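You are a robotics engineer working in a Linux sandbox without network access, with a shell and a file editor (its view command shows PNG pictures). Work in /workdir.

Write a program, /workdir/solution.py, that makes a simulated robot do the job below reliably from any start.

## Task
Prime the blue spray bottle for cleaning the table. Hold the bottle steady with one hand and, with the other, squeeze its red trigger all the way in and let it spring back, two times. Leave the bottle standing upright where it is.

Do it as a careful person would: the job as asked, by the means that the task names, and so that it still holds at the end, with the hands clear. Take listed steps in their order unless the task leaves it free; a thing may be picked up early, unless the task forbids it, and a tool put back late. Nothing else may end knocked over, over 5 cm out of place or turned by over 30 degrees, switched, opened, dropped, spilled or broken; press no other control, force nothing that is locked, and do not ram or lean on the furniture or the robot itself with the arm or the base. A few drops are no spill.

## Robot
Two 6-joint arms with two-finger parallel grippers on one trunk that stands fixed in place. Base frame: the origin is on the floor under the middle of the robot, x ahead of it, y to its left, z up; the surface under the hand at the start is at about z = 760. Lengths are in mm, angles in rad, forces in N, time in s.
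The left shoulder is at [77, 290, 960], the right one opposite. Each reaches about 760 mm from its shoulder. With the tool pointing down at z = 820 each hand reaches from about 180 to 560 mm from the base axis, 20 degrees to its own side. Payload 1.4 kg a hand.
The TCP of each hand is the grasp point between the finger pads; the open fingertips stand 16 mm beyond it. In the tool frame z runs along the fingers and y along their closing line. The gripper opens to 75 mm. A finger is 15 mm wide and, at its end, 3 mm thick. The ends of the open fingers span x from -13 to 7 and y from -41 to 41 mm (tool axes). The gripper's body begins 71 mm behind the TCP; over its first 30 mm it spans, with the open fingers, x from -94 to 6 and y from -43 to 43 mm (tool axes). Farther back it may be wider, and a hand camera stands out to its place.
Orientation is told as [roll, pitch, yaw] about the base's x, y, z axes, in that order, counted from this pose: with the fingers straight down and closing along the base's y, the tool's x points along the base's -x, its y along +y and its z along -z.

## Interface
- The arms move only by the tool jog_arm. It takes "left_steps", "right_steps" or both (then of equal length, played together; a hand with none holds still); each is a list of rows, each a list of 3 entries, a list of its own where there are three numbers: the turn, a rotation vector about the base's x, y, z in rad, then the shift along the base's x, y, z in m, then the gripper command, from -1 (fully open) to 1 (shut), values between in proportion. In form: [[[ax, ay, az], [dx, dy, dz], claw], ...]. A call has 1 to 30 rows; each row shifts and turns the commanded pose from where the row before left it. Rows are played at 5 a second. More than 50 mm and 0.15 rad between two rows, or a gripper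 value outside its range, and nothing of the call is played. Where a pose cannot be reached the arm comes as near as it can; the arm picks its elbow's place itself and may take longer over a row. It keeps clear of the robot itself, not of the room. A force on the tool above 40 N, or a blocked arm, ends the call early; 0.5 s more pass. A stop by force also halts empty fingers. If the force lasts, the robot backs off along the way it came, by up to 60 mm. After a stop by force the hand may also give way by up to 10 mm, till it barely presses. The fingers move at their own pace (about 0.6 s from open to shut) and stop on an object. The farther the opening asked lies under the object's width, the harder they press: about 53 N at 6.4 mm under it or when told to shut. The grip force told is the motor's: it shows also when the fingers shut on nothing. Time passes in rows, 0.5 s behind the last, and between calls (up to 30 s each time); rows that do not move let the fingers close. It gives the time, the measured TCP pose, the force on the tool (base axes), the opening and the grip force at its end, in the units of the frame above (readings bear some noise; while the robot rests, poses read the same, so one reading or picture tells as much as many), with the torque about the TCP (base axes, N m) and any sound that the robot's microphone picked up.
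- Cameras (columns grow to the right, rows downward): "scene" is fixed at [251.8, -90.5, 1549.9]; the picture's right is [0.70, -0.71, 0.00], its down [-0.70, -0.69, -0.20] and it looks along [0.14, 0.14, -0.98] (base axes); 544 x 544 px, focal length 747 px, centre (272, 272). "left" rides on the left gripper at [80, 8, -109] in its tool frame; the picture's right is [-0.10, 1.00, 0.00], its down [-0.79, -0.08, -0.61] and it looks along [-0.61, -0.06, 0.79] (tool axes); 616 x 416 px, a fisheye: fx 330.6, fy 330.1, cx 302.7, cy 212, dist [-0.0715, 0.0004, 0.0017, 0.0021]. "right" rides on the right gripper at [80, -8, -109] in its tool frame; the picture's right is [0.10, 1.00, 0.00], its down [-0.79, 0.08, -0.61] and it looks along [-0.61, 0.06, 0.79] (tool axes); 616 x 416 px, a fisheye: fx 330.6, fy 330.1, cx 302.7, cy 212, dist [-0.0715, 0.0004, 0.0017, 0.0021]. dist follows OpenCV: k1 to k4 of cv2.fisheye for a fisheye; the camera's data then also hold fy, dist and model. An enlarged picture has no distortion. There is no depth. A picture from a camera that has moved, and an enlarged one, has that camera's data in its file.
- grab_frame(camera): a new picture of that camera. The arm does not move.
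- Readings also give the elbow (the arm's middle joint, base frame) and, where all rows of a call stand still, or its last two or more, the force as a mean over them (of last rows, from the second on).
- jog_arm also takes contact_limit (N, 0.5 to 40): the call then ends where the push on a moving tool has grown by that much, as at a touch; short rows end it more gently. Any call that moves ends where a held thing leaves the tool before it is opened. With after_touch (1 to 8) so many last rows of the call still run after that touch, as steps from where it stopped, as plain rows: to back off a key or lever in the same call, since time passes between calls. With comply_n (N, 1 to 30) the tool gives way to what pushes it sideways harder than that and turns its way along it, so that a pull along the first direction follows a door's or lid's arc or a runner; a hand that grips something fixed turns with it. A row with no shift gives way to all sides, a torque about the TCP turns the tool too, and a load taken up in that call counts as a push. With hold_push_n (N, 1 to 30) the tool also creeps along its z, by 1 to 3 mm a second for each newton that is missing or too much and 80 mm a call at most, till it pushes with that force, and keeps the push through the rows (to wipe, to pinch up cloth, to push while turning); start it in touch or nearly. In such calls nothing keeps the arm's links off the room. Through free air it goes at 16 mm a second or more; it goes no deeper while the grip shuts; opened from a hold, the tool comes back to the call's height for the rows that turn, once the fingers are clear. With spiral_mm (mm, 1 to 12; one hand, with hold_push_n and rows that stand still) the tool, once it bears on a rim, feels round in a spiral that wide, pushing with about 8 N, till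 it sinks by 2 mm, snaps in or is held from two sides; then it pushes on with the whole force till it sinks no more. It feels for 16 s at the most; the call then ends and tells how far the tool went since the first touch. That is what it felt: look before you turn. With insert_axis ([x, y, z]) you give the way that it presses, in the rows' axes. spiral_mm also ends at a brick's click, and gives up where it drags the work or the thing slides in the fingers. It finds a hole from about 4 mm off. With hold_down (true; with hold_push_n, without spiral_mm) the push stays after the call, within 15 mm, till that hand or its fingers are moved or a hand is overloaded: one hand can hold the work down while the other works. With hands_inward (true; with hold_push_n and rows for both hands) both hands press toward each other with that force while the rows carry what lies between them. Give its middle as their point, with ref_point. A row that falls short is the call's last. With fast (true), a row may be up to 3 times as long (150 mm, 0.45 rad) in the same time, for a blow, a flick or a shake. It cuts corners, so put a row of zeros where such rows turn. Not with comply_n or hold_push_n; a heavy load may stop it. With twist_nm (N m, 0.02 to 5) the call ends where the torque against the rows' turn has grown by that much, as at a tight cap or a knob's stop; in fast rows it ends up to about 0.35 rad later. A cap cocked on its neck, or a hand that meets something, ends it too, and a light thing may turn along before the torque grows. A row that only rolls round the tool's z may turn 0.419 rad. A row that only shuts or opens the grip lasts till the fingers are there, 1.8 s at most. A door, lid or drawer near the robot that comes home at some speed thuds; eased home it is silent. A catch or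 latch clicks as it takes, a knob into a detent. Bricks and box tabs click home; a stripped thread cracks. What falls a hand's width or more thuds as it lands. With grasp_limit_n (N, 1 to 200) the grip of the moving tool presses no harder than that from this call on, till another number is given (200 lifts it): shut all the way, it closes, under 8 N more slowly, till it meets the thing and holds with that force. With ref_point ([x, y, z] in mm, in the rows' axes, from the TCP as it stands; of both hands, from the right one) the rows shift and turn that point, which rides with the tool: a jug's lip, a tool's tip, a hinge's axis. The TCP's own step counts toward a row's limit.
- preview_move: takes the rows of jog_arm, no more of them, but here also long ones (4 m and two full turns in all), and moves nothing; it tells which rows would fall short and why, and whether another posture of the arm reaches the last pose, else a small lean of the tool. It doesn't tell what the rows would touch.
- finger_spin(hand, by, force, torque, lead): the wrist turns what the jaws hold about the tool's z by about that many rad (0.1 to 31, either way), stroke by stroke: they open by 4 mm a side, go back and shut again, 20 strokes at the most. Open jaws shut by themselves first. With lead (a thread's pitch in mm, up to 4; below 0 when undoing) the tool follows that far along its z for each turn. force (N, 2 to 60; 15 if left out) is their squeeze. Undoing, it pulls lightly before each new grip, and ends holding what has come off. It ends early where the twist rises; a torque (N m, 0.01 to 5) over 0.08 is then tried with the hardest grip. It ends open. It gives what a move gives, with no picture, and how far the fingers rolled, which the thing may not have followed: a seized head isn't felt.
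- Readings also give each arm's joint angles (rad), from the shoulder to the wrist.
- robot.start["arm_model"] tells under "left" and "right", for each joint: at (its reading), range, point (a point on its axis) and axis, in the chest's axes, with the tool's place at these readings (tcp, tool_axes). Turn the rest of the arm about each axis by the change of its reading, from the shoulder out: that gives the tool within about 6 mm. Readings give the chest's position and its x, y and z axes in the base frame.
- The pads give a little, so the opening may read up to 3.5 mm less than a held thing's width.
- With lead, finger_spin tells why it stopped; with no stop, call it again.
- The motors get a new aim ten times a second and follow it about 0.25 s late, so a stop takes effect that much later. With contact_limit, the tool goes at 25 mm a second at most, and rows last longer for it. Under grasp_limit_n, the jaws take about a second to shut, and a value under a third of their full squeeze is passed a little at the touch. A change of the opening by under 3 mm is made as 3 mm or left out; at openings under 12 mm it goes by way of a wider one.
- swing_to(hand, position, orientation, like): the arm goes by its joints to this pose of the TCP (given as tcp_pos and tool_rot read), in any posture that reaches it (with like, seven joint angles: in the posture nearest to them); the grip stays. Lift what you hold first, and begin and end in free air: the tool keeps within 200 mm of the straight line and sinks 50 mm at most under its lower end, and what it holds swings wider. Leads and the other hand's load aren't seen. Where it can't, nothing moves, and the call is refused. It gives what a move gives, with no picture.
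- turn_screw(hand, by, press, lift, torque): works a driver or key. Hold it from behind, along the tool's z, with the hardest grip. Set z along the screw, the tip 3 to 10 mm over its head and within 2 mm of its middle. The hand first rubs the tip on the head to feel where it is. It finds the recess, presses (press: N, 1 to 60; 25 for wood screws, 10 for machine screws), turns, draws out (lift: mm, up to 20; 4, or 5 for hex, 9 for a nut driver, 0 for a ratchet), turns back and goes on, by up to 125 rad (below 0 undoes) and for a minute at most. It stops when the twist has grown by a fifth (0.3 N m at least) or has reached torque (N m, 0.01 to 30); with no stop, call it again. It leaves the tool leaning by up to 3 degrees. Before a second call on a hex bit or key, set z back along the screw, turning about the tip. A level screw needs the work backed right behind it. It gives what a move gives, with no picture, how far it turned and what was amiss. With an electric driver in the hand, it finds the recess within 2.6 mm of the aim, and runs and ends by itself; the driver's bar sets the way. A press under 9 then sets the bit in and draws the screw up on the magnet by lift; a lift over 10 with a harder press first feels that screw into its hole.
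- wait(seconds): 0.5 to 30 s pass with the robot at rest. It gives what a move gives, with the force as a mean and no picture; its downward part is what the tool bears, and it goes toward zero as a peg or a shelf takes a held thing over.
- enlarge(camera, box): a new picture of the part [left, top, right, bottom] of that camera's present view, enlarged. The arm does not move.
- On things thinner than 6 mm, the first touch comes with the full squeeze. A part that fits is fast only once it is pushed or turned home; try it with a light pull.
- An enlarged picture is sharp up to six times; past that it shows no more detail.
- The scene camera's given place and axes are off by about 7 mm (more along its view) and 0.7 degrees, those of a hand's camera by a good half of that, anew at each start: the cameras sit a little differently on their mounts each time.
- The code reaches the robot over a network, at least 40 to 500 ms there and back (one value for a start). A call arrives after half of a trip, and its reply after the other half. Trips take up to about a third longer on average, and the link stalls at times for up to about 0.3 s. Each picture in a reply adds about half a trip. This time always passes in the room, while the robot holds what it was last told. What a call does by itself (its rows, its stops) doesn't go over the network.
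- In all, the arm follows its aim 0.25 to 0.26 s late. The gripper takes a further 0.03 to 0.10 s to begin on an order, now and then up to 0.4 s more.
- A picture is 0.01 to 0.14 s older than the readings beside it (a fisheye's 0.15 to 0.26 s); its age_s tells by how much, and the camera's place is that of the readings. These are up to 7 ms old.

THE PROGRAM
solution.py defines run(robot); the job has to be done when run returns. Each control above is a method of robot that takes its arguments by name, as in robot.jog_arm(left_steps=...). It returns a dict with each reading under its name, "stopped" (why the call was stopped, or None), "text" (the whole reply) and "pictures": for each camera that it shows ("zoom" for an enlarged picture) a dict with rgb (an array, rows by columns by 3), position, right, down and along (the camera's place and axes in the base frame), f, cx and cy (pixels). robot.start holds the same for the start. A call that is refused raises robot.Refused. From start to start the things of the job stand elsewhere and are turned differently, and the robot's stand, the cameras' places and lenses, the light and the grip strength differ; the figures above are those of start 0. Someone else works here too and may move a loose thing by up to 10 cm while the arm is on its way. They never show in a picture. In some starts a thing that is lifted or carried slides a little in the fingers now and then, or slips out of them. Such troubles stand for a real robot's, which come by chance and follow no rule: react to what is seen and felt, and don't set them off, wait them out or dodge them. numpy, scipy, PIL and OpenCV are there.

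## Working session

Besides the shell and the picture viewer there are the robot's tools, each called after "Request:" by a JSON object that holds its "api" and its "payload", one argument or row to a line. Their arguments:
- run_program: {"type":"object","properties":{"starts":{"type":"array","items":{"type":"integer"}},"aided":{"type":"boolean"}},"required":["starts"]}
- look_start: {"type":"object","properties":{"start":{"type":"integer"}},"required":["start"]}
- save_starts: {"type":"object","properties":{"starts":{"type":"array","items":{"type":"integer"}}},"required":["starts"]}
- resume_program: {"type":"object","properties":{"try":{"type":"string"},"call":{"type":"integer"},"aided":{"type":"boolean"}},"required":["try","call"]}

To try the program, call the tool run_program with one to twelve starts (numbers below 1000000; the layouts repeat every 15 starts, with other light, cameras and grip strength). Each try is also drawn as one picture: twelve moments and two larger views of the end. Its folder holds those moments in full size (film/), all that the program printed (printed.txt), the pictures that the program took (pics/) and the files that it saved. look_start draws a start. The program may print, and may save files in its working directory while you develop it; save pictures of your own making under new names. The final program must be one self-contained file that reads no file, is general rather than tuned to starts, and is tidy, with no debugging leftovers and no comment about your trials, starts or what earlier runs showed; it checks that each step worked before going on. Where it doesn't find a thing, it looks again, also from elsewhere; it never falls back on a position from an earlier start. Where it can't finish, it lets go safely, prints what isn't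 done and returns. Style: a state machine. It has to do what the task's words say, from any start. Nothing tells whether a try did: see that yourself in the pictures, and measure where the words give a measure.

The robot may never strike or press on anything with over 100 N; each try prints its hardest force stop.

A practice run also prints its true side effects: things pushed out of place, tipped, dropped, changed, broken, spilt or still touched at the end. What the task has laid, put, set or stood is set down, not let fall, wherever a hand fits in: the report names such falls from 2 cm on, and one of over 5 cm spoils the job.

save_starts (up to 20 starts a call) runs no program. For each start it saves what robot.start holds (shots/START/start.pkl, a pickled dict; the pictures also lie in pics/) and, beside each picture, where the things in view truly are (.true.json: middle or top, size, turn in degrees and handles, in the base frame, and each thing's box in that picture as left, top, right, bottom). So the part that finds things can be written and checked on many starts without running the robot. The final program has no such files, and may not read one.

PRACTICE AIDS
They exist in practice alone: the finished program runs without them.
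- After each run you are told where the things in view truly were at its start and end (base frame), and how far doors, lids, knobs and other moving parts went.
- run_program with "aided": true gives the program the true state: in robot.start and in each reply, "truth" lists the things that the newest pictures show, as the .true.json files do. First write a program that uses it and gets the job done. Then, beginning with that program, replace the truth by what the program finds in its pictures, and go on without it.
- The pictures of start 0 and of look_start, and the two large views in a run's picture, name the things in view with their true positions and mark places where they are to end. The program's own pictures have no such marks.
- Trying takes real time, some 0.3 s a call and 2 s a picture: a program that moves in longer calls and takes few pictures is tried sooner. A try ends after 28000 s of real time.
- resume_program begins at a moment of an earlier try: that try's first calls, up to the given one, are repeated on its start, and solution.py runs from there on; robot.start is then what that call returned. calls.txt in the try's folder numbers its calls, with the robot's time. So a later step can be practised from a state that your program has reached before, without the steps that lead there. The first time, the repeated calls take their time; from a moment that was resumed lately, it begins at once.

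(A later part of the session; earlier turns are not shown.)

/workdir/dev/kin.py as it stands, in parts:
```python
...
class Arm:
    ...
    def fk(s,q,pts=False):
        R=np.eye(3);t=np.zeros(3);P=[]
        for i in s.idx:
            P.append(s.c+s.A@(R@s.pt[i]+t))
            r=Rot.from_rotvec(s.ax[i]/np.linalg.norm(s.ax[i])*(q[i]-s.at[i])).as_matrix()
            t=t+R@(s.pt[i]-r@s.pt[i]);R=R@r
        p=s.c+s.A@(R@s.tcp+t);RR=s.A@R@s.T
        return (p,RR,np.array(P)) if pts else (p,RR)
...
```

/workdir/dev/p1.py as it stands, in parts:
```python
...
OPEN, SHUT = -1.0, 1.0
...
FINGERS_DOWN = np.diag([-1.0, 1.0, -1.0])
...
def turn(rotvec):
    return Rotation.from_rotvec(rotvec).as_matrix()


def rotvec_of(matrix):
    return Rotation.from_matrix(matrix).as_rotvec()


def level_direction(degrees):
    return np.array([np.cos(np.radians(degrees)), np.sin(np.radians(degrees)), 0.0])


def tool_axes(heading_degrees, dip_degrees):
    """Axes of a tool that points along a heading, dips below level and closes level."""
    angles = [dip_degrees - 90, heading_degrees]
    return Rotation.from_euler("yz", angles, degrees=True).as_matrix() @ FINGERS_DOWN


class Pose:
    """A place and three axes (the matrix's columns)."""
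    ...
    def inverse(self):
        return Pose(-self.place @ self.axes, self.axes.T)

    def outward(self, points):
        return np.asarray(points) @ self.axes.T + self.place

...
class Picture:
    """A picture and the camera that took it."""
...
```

```bash
cd /workdir; cat dev/base.py; cat dev/kin.py; cat dev/geom.py; cat solution.py | tail -80
```

```text
import numpy as np, pickle
from scipy.spatial.transform import Rotation as Rot
np.set_printoptions(precision=2,suppress=True,linewidth=200)
R0=np.diag([-1.,1,-1])
def rpy2R(rpy): return Rot.from_euler('xyz',rpy).as_matrix()@R0
def toolR(az,el,roll=0):
    return Rot.from_euler('z',az,degrees=True).as_matrix()@Rot.from_euler('y',el-90,degrees=True).as_matrix()@R0@Rot.from_euler('z',roll,degrees=True).as_matrix()
class B:
    def __init__(s,robot):
        s.r=robot; s.last=robot.start; s.log=[robot.start]
        s.cmd={h:s.pose(h) for h in('left','right')}
        s.claw={h:1-2*s.last[h+'_finger_gap']/75 for h in('left','right')}
        s.claw={h:float(np.clip(c,-1,1)) for h,c in s.claw.items()}
    def pose(s,h): return np.array(s.last[h+'_tcp_pos'],float),rpy2R(s.last[h+'_tool_rot'])
    def rec(s,r):
        s.log.append(r)
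        if 'left_tcp_pos' in r: s.last=r
        return r
    def go(s,step=30,claw=None,still=0,kw={},**tg):
        n=1;d={}
        if claw: s.claw.update(claw)
        for h,(p,R) in tg.items():
            p0,Ra=s.cmd[h]; p=np.array(p,float)
            d[h]=(Rot.from_matrix(R@Ra.T).as_rotvec(),p-p0)
            n=max(n,int(np.ceil(np.linalg.norm(d[h][0])/.12)),int(np.ceil(np.linalg.norm(d[h][1])/step)))
            s.cmd[h]=(p,R)
        a={h+'_steps':[[list(v[0]/n),list(v[1]/n/1000),s.claw[h]]]*n+[[[0,0,0],[0,0,0],s.claw[h]]]*still for h,v in d.items()}
        r=s.rec(s.r.jog_arm(**a,**kw))
        for h in tg:
            p,R=s.pose(h)
            print(len(s.log)-1,h,'cmd',s.cmd[h][0],'err',p-s.cmd[h][0],np.degrees(Rot.from_matrix(R@s.cmd[h][1].T).as_rotvec()),'F',r[h+'_wrist_force'],'gap',r[h+'_finger_gap'],r[h+'_grasp_force'],r['stopped'],list(r['pictures']))
        return r
    def snap(s,*cams):
        return [s.rec(s.r.grab_frame(camera=c)) for c in cams]
    def zoom(s,c,box):
        H,W=s.r.start['pictures'][c]['rgb'].shape[:2]
        return s.rec(s.r.enlarge(camera=c,box=[int(np.clip(b,0,m)) for b,m in zip(box,(W,H,W,H))]))
    def save(s): pickle.dump(s.log,open('log.pkl','wb'))
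def truth(r): return {t['name']:t for t in (r['truth']['things'] if isinstance(r['truth'],dict) else r['truth'])}
def proj(c,P):
    d=np.array(P,float)-c['position']; x,y,z=d@c['right'],d@c['down'],d@c['along']
    if c.get('model')=='fisheye':
        r=np.hypot(x,y);th=np.arctan2(r,z);k=c['dist']
        td=th*(1+k[0]*th**2+k[1]*th**4+k[2]*th**6+k[3]*th**8)
        return np.stack([c['cx']+c['f']*td*x/r,c['cy']+c['fy']*td*y/r],-1)
    return np.stack([c['cx']+c['f']*x/z,c['cy']+c['f']*y/z],-1)
import numpy as np, pickle
from scipy.spatial.transform import Rotation as Rot
from scipy.optimize import least_squares
R0=np.diag([-1.,1,-1])
def rpy2R(rpy): return Rot.from_euler('xyz',rpy).as_matrix()@R0
def R2rpy(R): return Rot.from_matrix(R@R0.T).as_euler('xyz')
class Arm:
    def __init__(s,start,h):
        m=start['arm_model'][h]; s.at=np.array(m['at']); s.rng=np.array(m['range'])
        s.c=np.array(start['chest position']); s.A=np.array(start['chest axes']).T
        s.pt=np.array(m['point']); s.ax=np.array(m['axis']); s.tcp=np.array(m['tcp']); s.T=np.array(m['tool_axes']).T
        s.idx=[i for i in range(7) if s.rng[i,1]>s.rng[i,0]]
    def fk(s,q,pts=False):
        R=np.eye(3);t=np.zeros(3);P=[]
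        for i in s.idx:
            P.append(s.c+s.A@(R@s.pt[i]+t))
            r=Rot.from_rotvec(s.ax[i]/np.linalg.norm(s.ax[i])*(q[i]-s.at[i])).as_matrix()
            t=t+R@(s.pt[i]-r@s.pt[i]);R=R@r
        p=s.c+s.A@(R@s.tcp+t);RR=s.A@R@s.T
        return (p,RR,np.array(P)) if pts else (p,RR)
    def ik(s,p,R,q0=None):
        q=np.array(s.at if q0 is None else q0,float)
        def f(x):
            q[s.idx]=x;pp,RR=s.fk(q)
            return np.r_[pp-p,200*Rot.from_matrix(RR@R.T).as_rotvec()]
        lo,hi=s.rng[s.idx].T
        r=least_squares(f,np.clip(q[s.idx],lo+1e-3,hi-1e-3),bounds=(lo,hi))
        q[s.idx]=r.x
        return q.copy(),np.linalg.norm(r.fun),np.min(np.minimum(r.x-lo,hi-r.x))
def toolR(az,el,roll=0):
    # az: heading of the fingers, el: how far below level, degrees
    return Rot.from_euler('z',az,degrees=True).as_matrix()@Rot.from_euler('y',el-90,degrees=True).as_matrix()@R0@Rot.from_euler('z',roll,degrees=True).as_matrix()
from kin import *
from scipy.spatial import cKDTree
PZ=np.array([-62,-48,-42,-30,-15,0,16.]);PX=np.array([-92,-92,-75,-52,-30,-14,0.])
def box(lo,hi,d=3):
    g=np.meshgrid(*[np.linspace(a,b,max(2,int((b-a)/d)+1)) for a,b in zip(lo,hi)],indexing='ij');P=np.stack(g,-1)
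    m=np.zeros(P.shape[:3],bool);m[[0,-1]]=1;m[:,[0,-1]]=1;m[:,:,[0,-1]]=1
    return P[m]
def finger(g,s,d=2.5):
    P=[]
    for z in np.arange(16,-62,-d):
        x0=np.interp(z,PZ,PX);t=min(24,3+(16-z)*.31)
        b=box([x0,g/2,z],[6,g/2+t,z+.01],d);b=b[b[:,2]==z]
        k=(b[:,0]<np.interp(z+d,PZ,PX)+.1)|(b[:,0]>5.9)|(b[:,1]<g/2+.1)|(b[:,1]>g/2+t-.1)
        P.append(b[k])
    P=np.vstack(P);P[:,1]*=s;return P
def cyl(a,b,r,d=6):
    a=np.array(a,float);b=np.array(b,float);L=np.linalg.norm(b-a);w=(b-a)/L
    u=np.cross(w,[.3,.5,.8]);u/=np.linalg.norm(u);v=np.cross(w,u)
    t=np.linspace(0,2*np.pi,int(2*np.pi*r/d)+2)
    return (a+np.linspace(0,L,int(L/d)+2)[:,None,None]*w+r*(np.cos(t)[:,None]*u+np.sin(t)[:,None]*v)).reshape(-1,3)
def body(g,side):
    return np.vstack([box([-92,-g/2-24,-71],[6,g/2+24,-60],5),box([-94,-43,-101],[6,43,-71],5),cyl([-44,0,-101],[-44,0,-200],32),cyl([-15,0,-115],[75,8*side,-115],8),box([70,8*side-13,-133],[103,8*side+13,-100],6)])
def hand(g,side=1): return np.vstack([finger(g,1),finger(g,-1),body(g,side)])
def prism(poly,hw,d=2):
    poly=np.array(poly,float);P=[]
    from matplotlib.path import Path
def prism(poly,hw,d=2):
    import cv2
    poly=np.array(poly,np.float32);lo=poly.min(0);hi=poly.max(0);P=[]
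    for u in np.arange(lo[0],hi[0]+.1,d):
        for z in np.arange(lo[1],hi[1]+.1,d):
            s=cv2.pointPolygonTest(poly,(float(u),float(z)),True)
            if s>=0: P+=[(w,-u,z) for w in (np.linspace(-hw,hw,9) if s<d else (-hw,hw))]
    return np.array(P)
HEAD=np.vstack([prism([(-42.5,967),(-33,967),(-18,975),(38.5,980),(38.5,1001),(-18,1001),(-41,980)],11),prism([(-11,962),(19,962),(38,977),(-18,976)],9),prism([(39,980),(52,980),(56,990),(52,1000),(39,1000)],10)])
TRIG=prism([(36,976),(40,954),(47,937),(54,921),(50,920),(36,939),(26,958),(26,968)],7)
NECK=np.vstack([cyl([0,0,922],[0,0,941],18,2),cyl([0,0,941],[0,0,965],12,2)])
import numpy as np, pickle
from scipy.spatial.transform import Rotation as Rot
np.set_printoptions(precision=2,suppress=True,linewidth=200)
R0=np.diag([-1.,1,-1])
def rpy2R(rpy): return Rot.from_euler('xyz',rpy).as_matrix()@R0
def toolR(az,el,roll=0):
    return Rot.from_euler('z',az,degrees=True).as_matrix()@Rot.from_euler('y',el-90,degrees=True).as_matrix()@R0@Rot.from_euler('z',roll,degrees=True).as_matrix()
class B:
    def __init__(s,robot):
        s.r=robot; s.last=robot.start; s.log=[robot.start]
        s.cmd={h:s.pose(h) for h in('left','right')}
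        s.claw={h:1-2*s.last[h+'_finger_gap']/75 for h in('left','right')}
        s.claw={h:float(np.clip(c,-1,1)) for h,c in s.claw.items()}
    def pose(s,h): return np.array(s.last[h+'_tcp_pos'],float),rpy2R(s.last[h+'_tool_rot'])
    def rec(s,r):
        s.log.append(r)
        if 'left_tcp_pos' in r: s.last=r
        return r
    def go(s,step=30,claw=None,still=0,kw={},**tg):
        n=1;d={}
        if claw: s.claw.update(claw)
        for h,(p,R) in tg.items():
            p0,Ra=s.cmd[h]; p=np.array(p,float)
            d[h]=(Rot.from_matrix(R@Ra.T).as_rotvec(),p-p0)
            n=max(n,int(np.ceil(np.linalg.norm(d[h][0])/.12)),int(np.ceil(np.linalg.norm(d[h][1])/step)))
            s.cmd[h]=(p,R)
        a={h+'_steps':[[list(v[0]/n),list(v[1]/n/1000),s.claw[h]]]*n+[[[0,0,0],[0,0,0],s.claw[h]]]*still for h,v in d.items()}
        r=s.rec(s.r.jog_arm(**a,**kw))
        for h in tg:
            p,R=s.pose(h)
            print(len(s.log)-1,h,'cmd',s.cmd[h][0],'err',p-s.cmd[h][0],np.degrees(Rot.from_matrix(R@s.cmd[h][1].T).as_rotvec()),'F',r[h+'_wrist_force'],'gap',r[h+'_finger_gap'],r[h+'_grasp_force'],r['stopped'],list(r['pictures']))
        return r
    def snap(s,*cams):
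        return [s.rec(s.r.grab_frame(camera=c)) for c in cams]
    def zoom(s,c,box):
        H,W=s.r.start['pictures'][c]['rgb'].shape[:2]
        return s.rec(s.r.enlarge(camera=c,box=[int(np.clip(b,0,m)) for b,m in zip(box,(W,H,W,H))]))
    def save(s): pickle.dump(s.log,open('log.pkl','wb'))
def truth(r): return {t['name']:t for t in (r['truth']['things'] if isinstance(r['truth'],dict) else r['truth'])}
def proj(c,P):
    d=np.array(P,float)-c['position']; x,y,z=d@c['right'],d@c['down'],d@c['along']
    if c.get('model')=='fisheye':
        r=np.hypot(x,y);th=np.arctan2(r,z);k=c['dist']
        td=th*(1+k[0]*th**2+k[1]*th**4+k[2]*th**6+k[3]*th**8)
        return np.stack([c['cx']+c['f']*td*x/r,c['cy']+c['fy']*td*y/r],-1)
    return np.stack([c['cx']+c['f']*x/z,c['cy']+c['f']*y/z],-1)
def run(robot):
    b=B(robot); T=truth(robot.start); c=np.array(T['spray bottle']['centre']); c[2]=0
    def look(h):
        p,R=b.pose(h)
        if h!='scene': 
            r=b.snap(h)[0]; u=proj(r['pictures'][h],c+[0,-15,955]); w=330*75/np.linalg.norm(r['pictures'][h]['position']-c-[0,0,955])
            b.zoom(h,[u[0]-w,u[1]-w,u[0]+w,u[1]+w])
    def scene():
        u=proj(robot.start['pictures']['scene'],c+[0,-15,955]); b.zoom('scene',[u[0]-90,u[1]-90,u[0]+90,u[1]+90])
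    scene()
    az=np.clip(np.degrees(np.arctan2(c[1]-290,c[0]-77)),-35,-10)
    RL=toolR(az,10); RR=toolR(90,8)
    pl=lambda d,z:c+[0,0,z]-d*np.r_[RL[:2,2],0]
    pr=lambda d,z:c+[0,-d,z]
    r=robot.preview_move(left_steps=[[[0,-1.4,0],[0,0,0],-1]],right_steps=[[[0,0,0],[0.5,0,0],-1]]); print(r)
    b.go(left=(pl(170,960),toolR(az,45)),right=(pr(200,980)-[60,0,0],toolR(45,45)),step=25)
    b.go(left=(pl(130,910),RL),right=(pr(170,935),RR),claw={'right':1},still=2)
    look('left');look('right');scene()
    b.go(left=(pl(75,905),RL),right=(pr(100,935),RR),still=2)
    look('left');look('right');scene()
    for i in range(4):
        b.go(right=(pr(100-2*i,935),RR),left=(pl(75,905+2*i),RL),still=2)
    b.go(left=(pl(100,905),RL),right=(pr(110,960)-[60,0,0],toolR(60,8)),still=2)
    look('right')
    b.save()
```

View /workdir/start0/pics/000_scene.png

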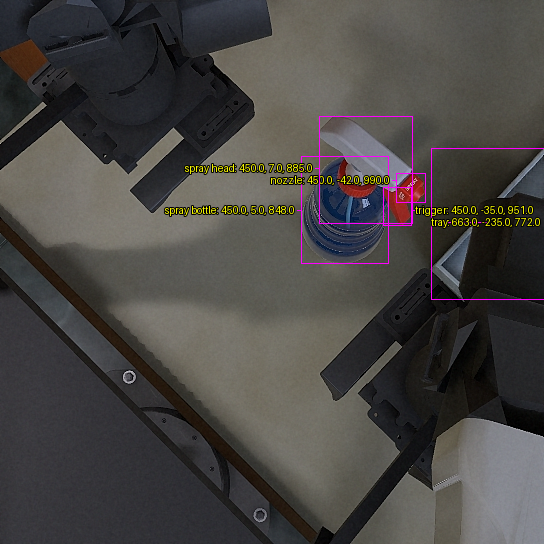

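```bash
cd /workdir; ls runs/006_start2 runs/006_start2/* | head -80; cat runs/006_start2/printed.txt | cut -c1-260; cat dev/t1.py
```

```text
runs/006_start2/calls.txt
runs/006_start2/film.png
runs/006_start2/log.pkl
runs/006_start2/printed.txt
runs/006_start2/solution.py

runs/006_start2:
calls.txt
film
film.png
log.pkl
pics
printed.txt
solution.py

runs/006_start2/film:
00_0s.png
01_0s.png
02_6s.png
03_6s.png
04_6s.png
05_12s.png
06_12s.png
07_18s.png
08_18s.png
09_18s.png
10_21s.png
11_21s.png

runs/006_start2/pics:
000_left.json
000_left.png
000_right.json
000_right.png
000_scene.json
000_scene.png
001_zoom.json
001_zoom.png
006_left.json
006_left.png
007_zoom.json
007_zoom.png
008_right.json
008_right.png
009_zoom.json
009_zoom.png
010_zoom.json
010_zoom.png
012_left.json
012_left.png
013_zoom.json
013_zoom.png
014_right.json
014_right.png
015_zoom.json
015_zoom.png
017_zoom.json
017_zoom.png
024_right.json
024_right.png
025_zoom.json
025_zoom.png
{'stopped': None, 'text': 'right hand would fall short: row 1 (row 1: joint 4 at its end (1 is at the shoulder); short by 449.0 mm and 0.0 rad; no clear posture reaches the last pose from here)', 'right hand would fall short': 'row 1 (row 1: joint 4 at its end
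2 left cmd [396.29  89.15 960.  ] err [-0.59 -0.85 -1.9 ] [0.45 0.42 0.31] F [2.5, -4.0, 1.0] gap 75.1 0.0 None []
2 right cmd [ 478. -200.  980.] err [-0.6  1.4  4.1] [-0.3  -0.27 -0.31] F [-4.2, 0.8, -0.9] gap 75.1 0.0 None []
3 left cmd [429.63  68.17 910.  ] err [ 0.97 -1.27  2.8 ] [-0.04 -0.44  0.07] F [-1.3, -0.8, 2.5] gap 75.1 0.1 None []
3 right cmd [ 538. -170.  935.] err [-0.7  1.5  3.9] [-0.81 -0.32 -0.42] F [0.2, -0.7, 1.5] gap 0.0 37.2 None []
9 left cmd [475.48  39.33 905.  ] err [-1.18  1.07  3.2 ] [-0.23 -0.72  0.07] F [-2.7, 1.1, 0.6] gap 75.1 0.1 None []
9 right cmd [ 538. -100.  935.] err [ 1.2 -1.5 -4.4] [0.11 0.13 0.23] F [4.6, -1.5, -1.1] gap 0.0 36.8 None []
15 right cmd [ 538. -100.  935.] err [ 0.8 -1.4 -4.7] [0.11 0.24 0.22] F [5.5, -1.9, 0.2] gap 0.0 37.0 None []
15 left cmd [475.48  39.33 905.  ] err [-1.08  0.97  3.3 ] [-0.24 -0.71 -0.04] F [-3.8, 1.4, 1.1] gap 75.1 0.1 None []
16 right cmd [538. -98. 935.] err [-0.2 -2.6 -5.7] [0.24 0.54 0.09] F [5.2, -2.3, -0.2] gap 0.0 36.9 None []
16 left cmd [475.48  39.33 907.  ] err [-0.98  1.07  0.1 ] [-0.02 -0.38  0.01] F [-2.8, 1.6, 0.7] gap 75.1 0.1 None []
17 right cmd [538. -96. 935.] err [-0.1 -2.2 -5.9] [0.24 0.61 0.2 ] F [5.5, -1.8, -1.0] gap 0.0 37.1 None []
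17 left cmd [475.48  39.33 909.  ] err [-1.38  1.57 -3.1 ] [ 0.18 -0.03 -0.1 ] F [-1.0, 0.3, -1.7] gap 75.1 0.1 None []
18 right cmd [538. -94. 935.] err [ 0.3 -3.1 -5. ] [0.3  0.61 0.2 ] F [5.0, -2.2, -0.9] gap 0.0 37.5 None []
18 left cmd [475.48  39.33 911.  ] err [-1.18  1.27 -6.1 ] [0.32 0.16 0.07] F [-1.2, -0.2, -2.6] gap 75.1 0.2 None []
19 left cmd [454.64  52.44 905.  ] err [ 0.26 -0.14 -5.6 ] [ 0.57  0.6  -0.1 ] F [1.7, -1.1, -2.1] gap 75.1 0.0 None []
19 right cmd [ 478. -110.  960.] err [ 1.6 -2.3 -2.3] [-0.14  0.56  0.3 ] F [3.9, -0.7, -0.5] gap 0.0 36.9 None []
exec(open('p1.py').read())
import pickle,json,time
np.set_printoptions(precision=1,suppress=True,linewidth=200)
E=[]
for i in range(30):
    s=pickle.load(open(f'../shots/{i}/start.pkl','rb'));t=json.load(open(f'../shots/{i}/pics/000_scene.true.json'))['things'][0]['centre']
    t0=time.time();p=search_table(Picture(s['pictures']['scene']));t1=time.time()
    m=[find_mount_shift(Picture(s['pictures'][h]),Pose(s[h+'_tcp_pos'],Rotation.from_euler('xyz',s[h+'_tool_rot']).as_matrix()@FINGERS_DOWN),75) for h in HANDS]
    print(i,None if p is None else (p.place[:2]-t[:2],round(np.degrees(rotvec_of(p.axes)[2]))),'%.1f %.1f'%(t1-t0,time.time()-t1),*[f'{a} {b:.2f}' for a,b in m])
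for d in('006_start2','006_start4','006_start10'):
    L=pickle.load(open(f'../runs/{d}/log.pkl','rb'));b=L[0]['truth'][0]['centre']
    for i,r in enumerate(L):
        if 'zoom' in r['pictures']:
            t0=time.time();S=Sighting(Picture(r['pictures']['zoom']),Pose([b[0],b[1],760],turn([0,0,-np.pi/2])),50,np.array([.06]*3),i%2==1)
            print(d,i,S.bottle.outward(COLLAR)-S.guess.outward(COLLAR),np.degrees(rotvec_of(S.bottle.axes@S.guess.axes.T)),'%.1f %.2f'%(np.degrees(S.angle),S.match),S.length,S.trigger_length,'%.1f'%(time.time()-t0))
```

```bash
cd /workdir/dev; cat > lag.py <<'E'
from kin import *
import re
np.set_printoptions(precision=1,suppress=True,linewidth=200)
def jac(A,q):
    p,R=A.fk(q);J=[]
    for i in A.idx:
        q2=np.array(q,float);q2[i]+=1e-5;p2,R2=A.fk(q2)
        J.append(np.r_[p2-p,Rot.from_matrix(R2@R.T).as_rotvec()]/1e-5)
    return np.array(J).T
for d in('006_start2','006_start4','006_start10'):
    L=pickle.load(open(f'../runs/{d}/log.pkl','rb'))
    for h in('left','right'):
        A=Arm(L[0],h);q0=np.array(L[0][h+'_joint angles']);print(d,h)
        for l in open(f'../runs/{d}/printed.txt'):
            m=re.match(r'(\d+) '+h+r' cmd \[(.*?)\] err \[(.*?)\] \[(.*?)\] F (\[.*?\])',l)
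            if not m: continue
            r=L[int(m[1])];q=np.array(r[h+'_joint angles']);e=np.r_[np.array(m[3].split(),float),np.radians(np.array(m[4].split(),float))]
            J=jac(A,q);F=np.r_[np.array(r[h+'_wrist_force'])/1000,r[h+'_ft_torque']]
            print('  dq',(q-q0)[A.idx]*1000,'lag',-np.linalg.solve(J,e)*1000,'tau',np.round(J.T@F,2).tolist());q0=q
print(L[0]['arm_model']['left'])
E
python3 lag.py
```

```text
006_start2 left
  dq [  17. -299.  497. -971.    4. -540.] lag [ -6.1  -8.3   6.2  -8.4 -10.   -6.3] tau [0.69, -0.27, -1.39, -0.88, -0.28, 0.2]
  dq [   -3.   262.   541. -1429.    -5.    -6.] lag [-3.5  3.3  4.8 -1.2 -5.3  2.7] tau [0.58, -0.96, -0.63, -0.46, -0.2, 0.02]
  dq [  -2.  155. -209.   49.   -4.    0.] lag [ -0.4   7.5 -11.2  16.5  -2.2   3. ] tau [0.27, -0.21, 0.55, 0.02, -0.1, -0.03]
  dq [0. 0. 0. 0. 0. 0.] lag [  0.4   7.6 -10.6  15.7   0.6   3.2] tau [0.43, -0.38, 0.69, -0.0, -0.15, -0.0]
  dq [-1.  0. -3. 10.  0.  0.] lag [ 0.4 -0.1 -8.9 14.8 -0.3  3.2] tau [0.09, -0.26, 0.6, 0.01, -0.04, -0.05]
  dq [0. 0. 0. 7. 0. 0.] lag [ 2.  -6.2 -9.8 14.8  3.2  3.5] tau [0.11, 0.76, 0.83, 0.38, -0.02, 0.02]
  dq [ 0. -1. -4.  9.  0.  0.] lag [  0.1 -15.7  -8.1  18.4  -1.7   3. ] tau [0.39, 1.22, 1.17, 0.62, -0.13, 0.0]
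  dq [  1. -37.  98. -51.   2.   0.] lag [  0.2 -13.9   5.3  -5.5   1.4   3.2] tau [0.07, 0.86, 0.17, 0.35, -0.06, -0.04]
006_start2 right
  dq [-377.  -37.  303. -941. -442. -999.] lag [ -7.5   8.3   5.5  -6.5 -12.5  -7.3] tau [0.7, 0.28, 1.31, 0.96, -0.23, 0.18]
  dq [ -169.   873.  -925.  1018.  -961. -1366.] lag [ -5.   67.9 -95.7 131.2  -9.6 -98.3] tau [-0.35, -0.59, -0.29, 0.1, -0.11, 0.08]
  dq [  136.  -241.   519. -1093.    -2.   832.] lag [  3.7 -21.5  24.4 -40.3   5.7  35.7] tau [-1.65, 0.37, -0.66, -0.54, 0.6, -0.21]
  dq [ 0. -2.  1.  0.  0.  2.] lag [  3.4 -20.6  21.3 -37.2   5.6  32.8] tau [-2.0, -0.29, -1.25, -0.75, 0.51, -0.28]
  dq [  2.  -3.  18. -30.   0.  23.] lag [  6.1 -17.6  10.  -26.7   8.2  25.6] tau [-2.08, -0.07, -1.04, -0.65, 0.56, -0.25]
  dq [  5.  -2.   5. -26.   0.  22.] lag [  5.3 -20.7  15.8 -35.    9.   30.1] tau [-1.92, 0.31, -0.88, -0.64, 0.66, -0.25]
  dq [  4.  -2.   5. -17.   2.  16.] lag [  7.4 -21.7  21.8 -46.   11.1  36.2] tau [-2.02, 0.31, -0.75, -0.54, 0.66, -0.2]
  dq [   52.  -516.   903. -1149.   514.   803.] lag [  8.5  -9.2  12.1 -18.2  13.2   6.7] tau [-0.99, 0.22, -0.77, -0.21, 0.58, -0.16]
006_start4 left
  dq [ 212. -421.  501. -873.   19.  -47.] lag [ 9.6 -1.5  1.8 -3.6  9.6  0.6] tau [-0.14, -0.8, -1.96, -1.05, 0.04, 0.05]
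  dq [   17.   358.   621. -1594.    26.   -10.] lag [-6.3 -2.2  8.6 -6.8 -8.8 -4.6] tau [0.03, -0.79, -0.81, -0.53, 0.01, 0.06]
  dq [ -11.  236. -183.  -34.   -8.    1.] lag [ -2.4   3.6  -8.4 -10.4  -6.6  -6. ] tau [-0.02, -0.55, 0.63, -0.11, 0.06, -0.01]
  dq [0. 0. 0. 0. 0. 0.] lag [ -2.1   3.7  -7.5 -11.4  -6.4  -5.9] tau [0.18, -0.55, 0.49, -0.13, -0.05, 0.08]
  dq [-1.  0. -2. -2. -2.  0.] lag [ -0.8 -10.9  -5.4   2.1  -3.1  -5.5] tau [0.63, 1.51, 1.53, 0.97, -0.25, 0.15]
  dq [  1. -16.  -4.  12.   2.   0.] lag [-2.3 -6.3 -4.9  4.  -4.6 -5.9] tau [0.04, 1.34, 1.3, 0.83, -0.04, 0.07]
  dq [ -1. -17.  -1.  17.  -2.  -1.] lag [-0.3 -3.3 -5.6  1.7 -2.6 -5.5] tau [0.24, 1.22, 1.49, 0.82, -0.1, 0.05]
  dq [  1. -25.  90. -64.   0.   0.] lag [  0.7 -16.    3.    6.8   0.3  -4.9] tau [-0.27, 0.11, 0.02, 0.08, 0.14, 0.02]
006_start4 right
  dq [-199. -107.  293. -948. -124. -930.] lag [ -5.4  -8.9  15.1 -15.5  -9.6  -5.1] tau [0.02, -0.44, -2.15, -1.52, 0.03, 0.05]
  dq [ -272.   405.    20.  -824. -1086.  -262.] lag [-3.2 12.6 -2.3 -5.1 -9.6  2.8] tau [0.52, -0.27, 0.28, 0.15, -0.35, 0.12]
  dq [ 127.   98. -133.  -63.  113.  113.] lag [  5.3   8.6  -3.1 -10.2   6.9   8.1] tau [0.62, -0.63, 0.58, 0.26, -0.75, 0.2]
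  dq [0. 0. 0. 0. 0. 0.] lag [ 4.9  9.1 -3.9 -9.1  5.6  7.4] tau [0.96, -0.87, 0.5, 0.21, -0.84, 0.19]
  dq [ 2.  1. -2. -2.  4.  2.] lag [ 7.5 10.6 -8.1 -5.9  5.1  7.5] tau [0.3, -0.74, 0.18, 0.09, -0.49, 0.12]
  dq [ 4.  6. -8.  0.  3.  2.] lag [ 6.6  9.4 -4.9 -2.9  4.6  5.4] tau [0.25, -0.55, 0.58, 0.24, -0.66, 0.14]
  dq [ 5.  0.  0. -1.  4.  3.] lag [ 5.4 12.8 -9.  -7.1  5.   8.2] tau [0.28, -0.39, 0.68, 0.29, -0.64, 0.16]
  dq [ 181. -370.  583. -342.  684.  210.] lag [  5.1 -15.1  12.5 -16.7  11.1   4.2] tau [-0.36, 1.75, 0.67, 0.52, 0.26, -0.09]
006_start10 left
  dq [ 462. -603.  815. -885.  412. -284.] lag [ -0.9  -8.8   8.6 -13.3   2.9 -12.3] tau [-0.3, -0.43, -1.42, -0.84, 0.16, 0.01]
  dq [   74.    70.   515. -1098.   227.  -215.] lag [  14.5  169.2  125.1 -446.1   43.2  -94.9] tau [-0.03, -0.62, -0.7, -0.34, 0.08, -0.03]
  dq [ 0.  2.  0.  0. -2.  0.] lag [-155.   437.    11.  -645.5 -114.2 -172. ] tau [-0.07, -0.59, -0.7, -0.34, 0.08, -0.03]
  dq [0. 0. 0. 0. 0. 0.] lag [-154.2  438.2   12.1 -650.1 -113.  -173.2] tau [0.2, -0.5, -0.34, -0.19, -0.02, 0.04]
  dq [0. 0. 0. 6. 0. 0.] lag [-154.2  424.8    6.6 -633.2 -112.6 -172.2] tau [-0.11, 0.27, 0.27, 0.11, -0.03, 0.05]
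  dq [-2. -5.  0. 10.  0. -2.] lag [-152.6  420.4    3.9 -633.9 -110.8 -172.4] tau [-0.24, 0.45, 0.61, 0.27, 0.05, 0.04]
  dq [ 2. -5. -5. 11.  0.  0.] lag [-154.2  410.5    4.9 -626.4 -111.2 -172.5] tau [-0.11, 0.65, 0.75, 0.34, -0.07, 0.04]
  dq [ 82. -93.  45.  59.  75.  32.] lag [-181.7  436.2   61.9 -721.5 -130.4 -200.2] tau [-0.18, 0.14, -0.43, -0.2, -0.09, 0.02]
006_start10 right
  dq [ -508.  -710.   722.  -612.  -536. -1117.] lag [-12.9  -2.4   9.4   1.2 -18.  -15.9] tau [-0.03, -0.55, -1.79, -0.95, -0.14, 0.02]
  dq [ -224.   818.  -260.   520.  -724. -1379.] lag [   0.9  323.9 -201.8  452.7  -51.8 -611. ] tau [1.29, 0.17, 1.06, 0.49, 0.05, 0.12]
  dq [  77.  -75.   72. -243.  -25.  258.] lag [ 174.8  104.4  -14.2 -112.9 -139.8    4.1] tau [-1.61, -0.02, -1.23, -0.76, 0.34, -0.22]
  dq [ 0.  2.  0.  0.  0. -1.] lag [ 174.4  102.5  -12.4 -117.3 -140.3    8.3] tau [-1.01, 0.03, -0.59, -0.42, 0.32, -0.14]
  dq [  7.  -9.  10. -24.   0.  27.] lag [ 175.3   98.2  -10.  -134.5 -140.2   22.7] tau [-0.87, 0.18, -0.46, -0.4, 0.38, -0.11]
  dq [  9. -14.  14. -35.  -3.  35.] lag [ 173.8  103.2  -14.4 -141.3 -138.9   28.3] tau [-1.2, 0.29, -0.28, -0.32, 0.52, -0.05]
  dq [ 10. -17.  11. -33.   0.  41.] lag [ 169.6  107.2   -9.4 -154.3 -139.7   32.5] tau [-0.95, 0.17, -0.63, -0.5, 0.39, -0.14]
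  dq [ -66. -992.  632. -803.  195. 1195.] lag [ 278.7   32.3  195.5 -585.    79.3  342.8] tau [-0.32, -0.35, -1.01, -0.56, 0.15, -0.19]
{'at': [0.74159, 0.23614, 0.0, 1.52158, 1.37689, 1.56364, 0.73985], 'range': [[-2.58309, 3.01942], [-1.53589, 2.05949], [0.0, 0.0], [0.03491, 3.05433], [-1.53589, 1.53589], [0.03491, 3.10669], [-2.05949, 2.05949]], 'point': [[60.0, 300.0, -40.9], [74.7, 286.5, 0.0], [74.7, 286.5, 0.0], [120.3, 244.7, 256.7], [306.0, 74.6, 270.1], [335.6, 47.6, 196.4], [306.4, 73.9, 160.8]], 'axis': [[0.0, 0.0, -1.0], [0.6754, 0.7374, 0.0], [0.0, 0.0, 0.0], [0.6754, 0.7374, 0.0], [0.6754, 0.7374, 0.0], [0.7374, -0.6754, 0.007], [-0.0004, 0.0099, 1.0]], 'slides': [False, False, False, False, False, False, False], 'tcp': [262.5, 72.7, 29.8], 'tool_axes': [[-1.0, 0.0018, -0.0004], [0.0018, 1.0, -0.0099], [0.0004, -0.0099, -1.0]]}
```

```bash
cd /workdir/dev; cat > p2.py <<'E'


# ---------------------------------------------------------------- the arms

JOINT_SLACK = 0.006     # friction leaves a joint about this far behind its command


class Trouble(Exception):
    """A step did not work."""


def difference(start, end):
    """The shift and the turn from one pose to another."""
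    return np.r_[end.place - start.place, rotvec_of(end.axes @ start.axes.T)]


def joint_change(jacobian, motion):
    weights = np.array([1, 1, 1, 200, 200, 200])
    weighted = weights[:, None] * jacobian
    return np.linalg.solve(weighted.T @ weighted + 25 * np.eye(6), weighted.T @ (weights * motion))


class Arm:
    """One arm: its joints, its camera and its latest readings."""

    def __init__(self, name, start):
        self.name, self.grip = name, OPEN
        model = start["arm_model"][name]
        chest = Pose(start["chest position"], np.transpose(start["chest axes"]))
        self.moving = np.ptp(model["range"], axis=1) > 0
        self.limits = np.array(model["range"])[self.moving].T
        self.model_angles = np.array(model["at"])[self.moving]
        self.model_tool = chest @ Pose(model["tcp"], np.transpose(model["tool_axes"]))
        self.pivots = chest.outward(model["point"])[self.moving]
        self.hinges = np.array(model["axis"])[self.moving] @ chest.axes.T
        self.trend = np.zeros(6)
        self.read(start)
        self.home = self.tool
        self.lens = Picture(start["pictures"][name])
        self.stated_mount = self.tool.inverse() @ self.lens.camera
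        self.mount_shift = np.zeros(3)
        self.bottle = None      # the bottle's pose in the terms of this arm's own readings

    def read(self, reply):
        axes = Rotation.from_euler("xyz", reply[f"{self.name}_tool_rot"]).as_matrix() @ FINGERS_DOWN
        self.tool = Pose(reply[f"{self.name}_tcp_pos"], axes)
        self.angles = np.array(reply[f"{self.name}_joint angles"])[self.moving]
        self.gap = reply[f"{self.name}_finger_gap"]
        self.force = np.array(reply.get(f"{self.name}_mean force", reply[f"{self.name}_wrist_force"]))

    def forward(self, angles):
        """The tool's pose at these joint angles, and its Jacobian."""
        frame, pivots, hinges = Pose(np.zeros(3), np.eye(3)), [], []
        turns = turn(self.hinges * (angles - self.model_angles)[:, None])
        for pivot, hinge, axes in zip(self.pivots, self.hinges, turns):
            pivots.append(frame.outward(pivot))
            hinges.append(frame.axes @ hinge)
            frame = frame @ Pose(pivot - axes @ pivot, axes)
        tool = frame @ self.model_tool
        return tool, np.vstack([np.cross(hinges, tool.place - pivots).T, np.transpose(hinges)])

    def leeway(self, pose):
        """The least angle between a joint and its end at this pose; negative if out of reach."""
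        angles = self.angles
        for _ in range(25):
            tool, jacobian = self.forward(angles)
            error = difference(tool, pose)
            if np.linalg.norm(error[:3]) < 0.5 and np.linalg.norm(error[3:]) < 0.005:
                return np.abs(angles - self.limits).min()
            change = joint_change(jacobian, error)
            angles = np.clip(angles + change / max(1.0, 2 * np.abs(change).max()), *self.limits)
        return -1.0

    def take_up_slack(self, motion):
        """What to add to a motion's command for the joints that it makes turn back."""
        jacobian = self.forward(self.angles)[1]
        change = joint_change(jacobian, motion)
        trend = np.where(np.abs(change) > 0.002, np.sign(change), self.trend)
        extra, self.trend = jacobian @ (JOINT_SLACK * (trend - self.trend)), trend
        return extra
E
cat > tab2.py <<'E'
exec(open('p1.py').read()+open('p2.py').read())
import pickle,json,time
np.set_printoptions(precision=1,suppress=True,linewidth=200)
def mind(a,f,m=.1):
    for d in (0,4,8,12,16,20,25,30,40):
        if a.leeway(f(d))>m: return d
    return -1
for i in range(15):
    s=pickle.load(open(f'../shots/{i}/start.pkl','rb'));T=json.load(open(f'../shots/{i}/pics/000_scene.true.json'))['things'];c=np.r_[T[0]['centre'][:2],0]
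    L=Arm('left',s);R=Arm('right',s);t0=time.time()
    print(i,c[:2],'dir %.0f'%np.degrees(np.arctan2(c[1]-290,c[0]-77)),'L',*['%d:'%h+'/'.join(str(mind(L,lambda d:Pose(c+[0,0,895+z]-so*level_direction(h),tool_axes(h,d)))) for so,z in((6,0),(50,10),(100,30))) for h in(-10,-20,-30,-40,-50,-65)],
      'R',*['%d:'%h+'/'.join(str(mind(R,lambda d:Pose(c+[0,-u,935]-so*level_direction(h),tool_axes(h,d)))) for so,u in((15,28),(80,55))) for h in(55,62,70,77)],'%.1f'%(time.time()-t0))
E
python3 tab2.py
```

```text
0 [450.   5.] dir -37 L -10:0/4/4 -20:4/4/4 -30:4/4/4 -40:4/4/4 -50:4/4/4 -65:0/4/4 R 55:0/4 62:0/0 70:0/0 77:0/0 0.2
1 [500. 198.] dir -12 L -10:8/8/12 -20:8/8/8 -30:4/8/4 -40:4/4/4 -50:4/4/4 -65:0/0/8 R 55:0/0 62:0/0 70:0/0 77:0/0 0.2
2 [538.   0.] dir -32 L -10:0/0/0 -20:0/0/0 -30:0/0/0 -40:0/0/0 -50:0/0/0 -65:0/0/0 R 55:0/0 62:0/0 70:0/0 77:0/0 0.1
3 [431.   0.] dir -39 L -10:4/4/4 -20:4/4/4 -30:4/4/4 -40:4/8/4 -50:4/4/4 -65:4/4/4 R 55:0/4 62:0/4 70:0/0 77:0/0 0.2
4 [500. 178.] dir -15 L -10:4/8/8 -20:4/8/8 -30:4/8/4 -40:4/4/4 -50:4/4/4 -65:0/0/8 R 55:0/0 62:0/0 70:0/0 77:0/0 0.2
5 [404. -50.] dir -46 L -10:0/0/0 -20:0/4/4 -30:4/4/4 -40:4/4/4 -50:4/4/4 -65:4/4/4 R 55:4/4 62:0/4 70:0/0 77:0/8 0.2
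6 [500.  58.] dir -29 L -10:0/4/4 -20:4/4/4 -30:4/4/4 -40:4/4/4 -50:0/4/4 -65:0/0/0 R 55:0/0 62:0/0 70:0/0 77:0/0 0.1
7 [426.  50.] dir -35 L -10:4/4/4 -20:8/8/8 -30:8/8/12 -40:8/8/12 -50:4/8/4 -65:4/4/4 R 55:0/4 62:0/0 70:0/0 77:0/0 0.2
8 [500.  90.] dir -25 L -10:4/4/4 -20:4/4/4 -30:4/4/4 -40:4/4/4 -50:4/4/4 -65:0/0/0 R 55:0/0 62:0/0 70:0/0 77:0/0 0.2
9 [610.   0.] dir -29 L -10:0/0/0 -20:0/0/0 -30:0/0/0 -40:0/0/0 -50:0/0/0 -65:0/0/0 R 55:0/0 62:0/0 70:0/0 77:0/0 0.1
10 [347. -50.] dir -52 L -10:4/4/0 -20:4/4/4 -30:4/4/4 -40:4/8/8 -50:8/8/12 -65:4/8/4 R 55:4/16 62:4/12 70:4/4 77:4/8 0.3
11 [413.   0.] dir -41 L -10:4/4/4 -20:4/4/4 -30:4/8/4 -40:4/8/8 -50:4/8/4 -65:4/4/4 R 55:0/4 62:0/4 70:0/0 77:0/0 0.2
12 [366.   0.] dir -45 L -10:4/4/4 -20:4/4/4 -30:8/8/12 -40:8/8/16 -50:8/8/16 -65:8/8/4 R 55:4/12 62:4/8 70:0/4 77:0/4 0.3
13 [500.  57.] dir -29 L -10:0/4/4 -20:4/4/4 -30:4/4/4 -40:4/4/4 -50:0/4/4 -65:0/0/0 R 55:0/0 62:0/0 70:0/0 77:0/0 0.2
14 [363.  50.] dir -40 L -10:8/4/4 -20:8/8/16 -30:8/16/20 -40:8/16/25 -50:8/12/20 -65:8/8/8 R 55:0/8 62:0/4 70:0/4 77:0/4 0.5
```

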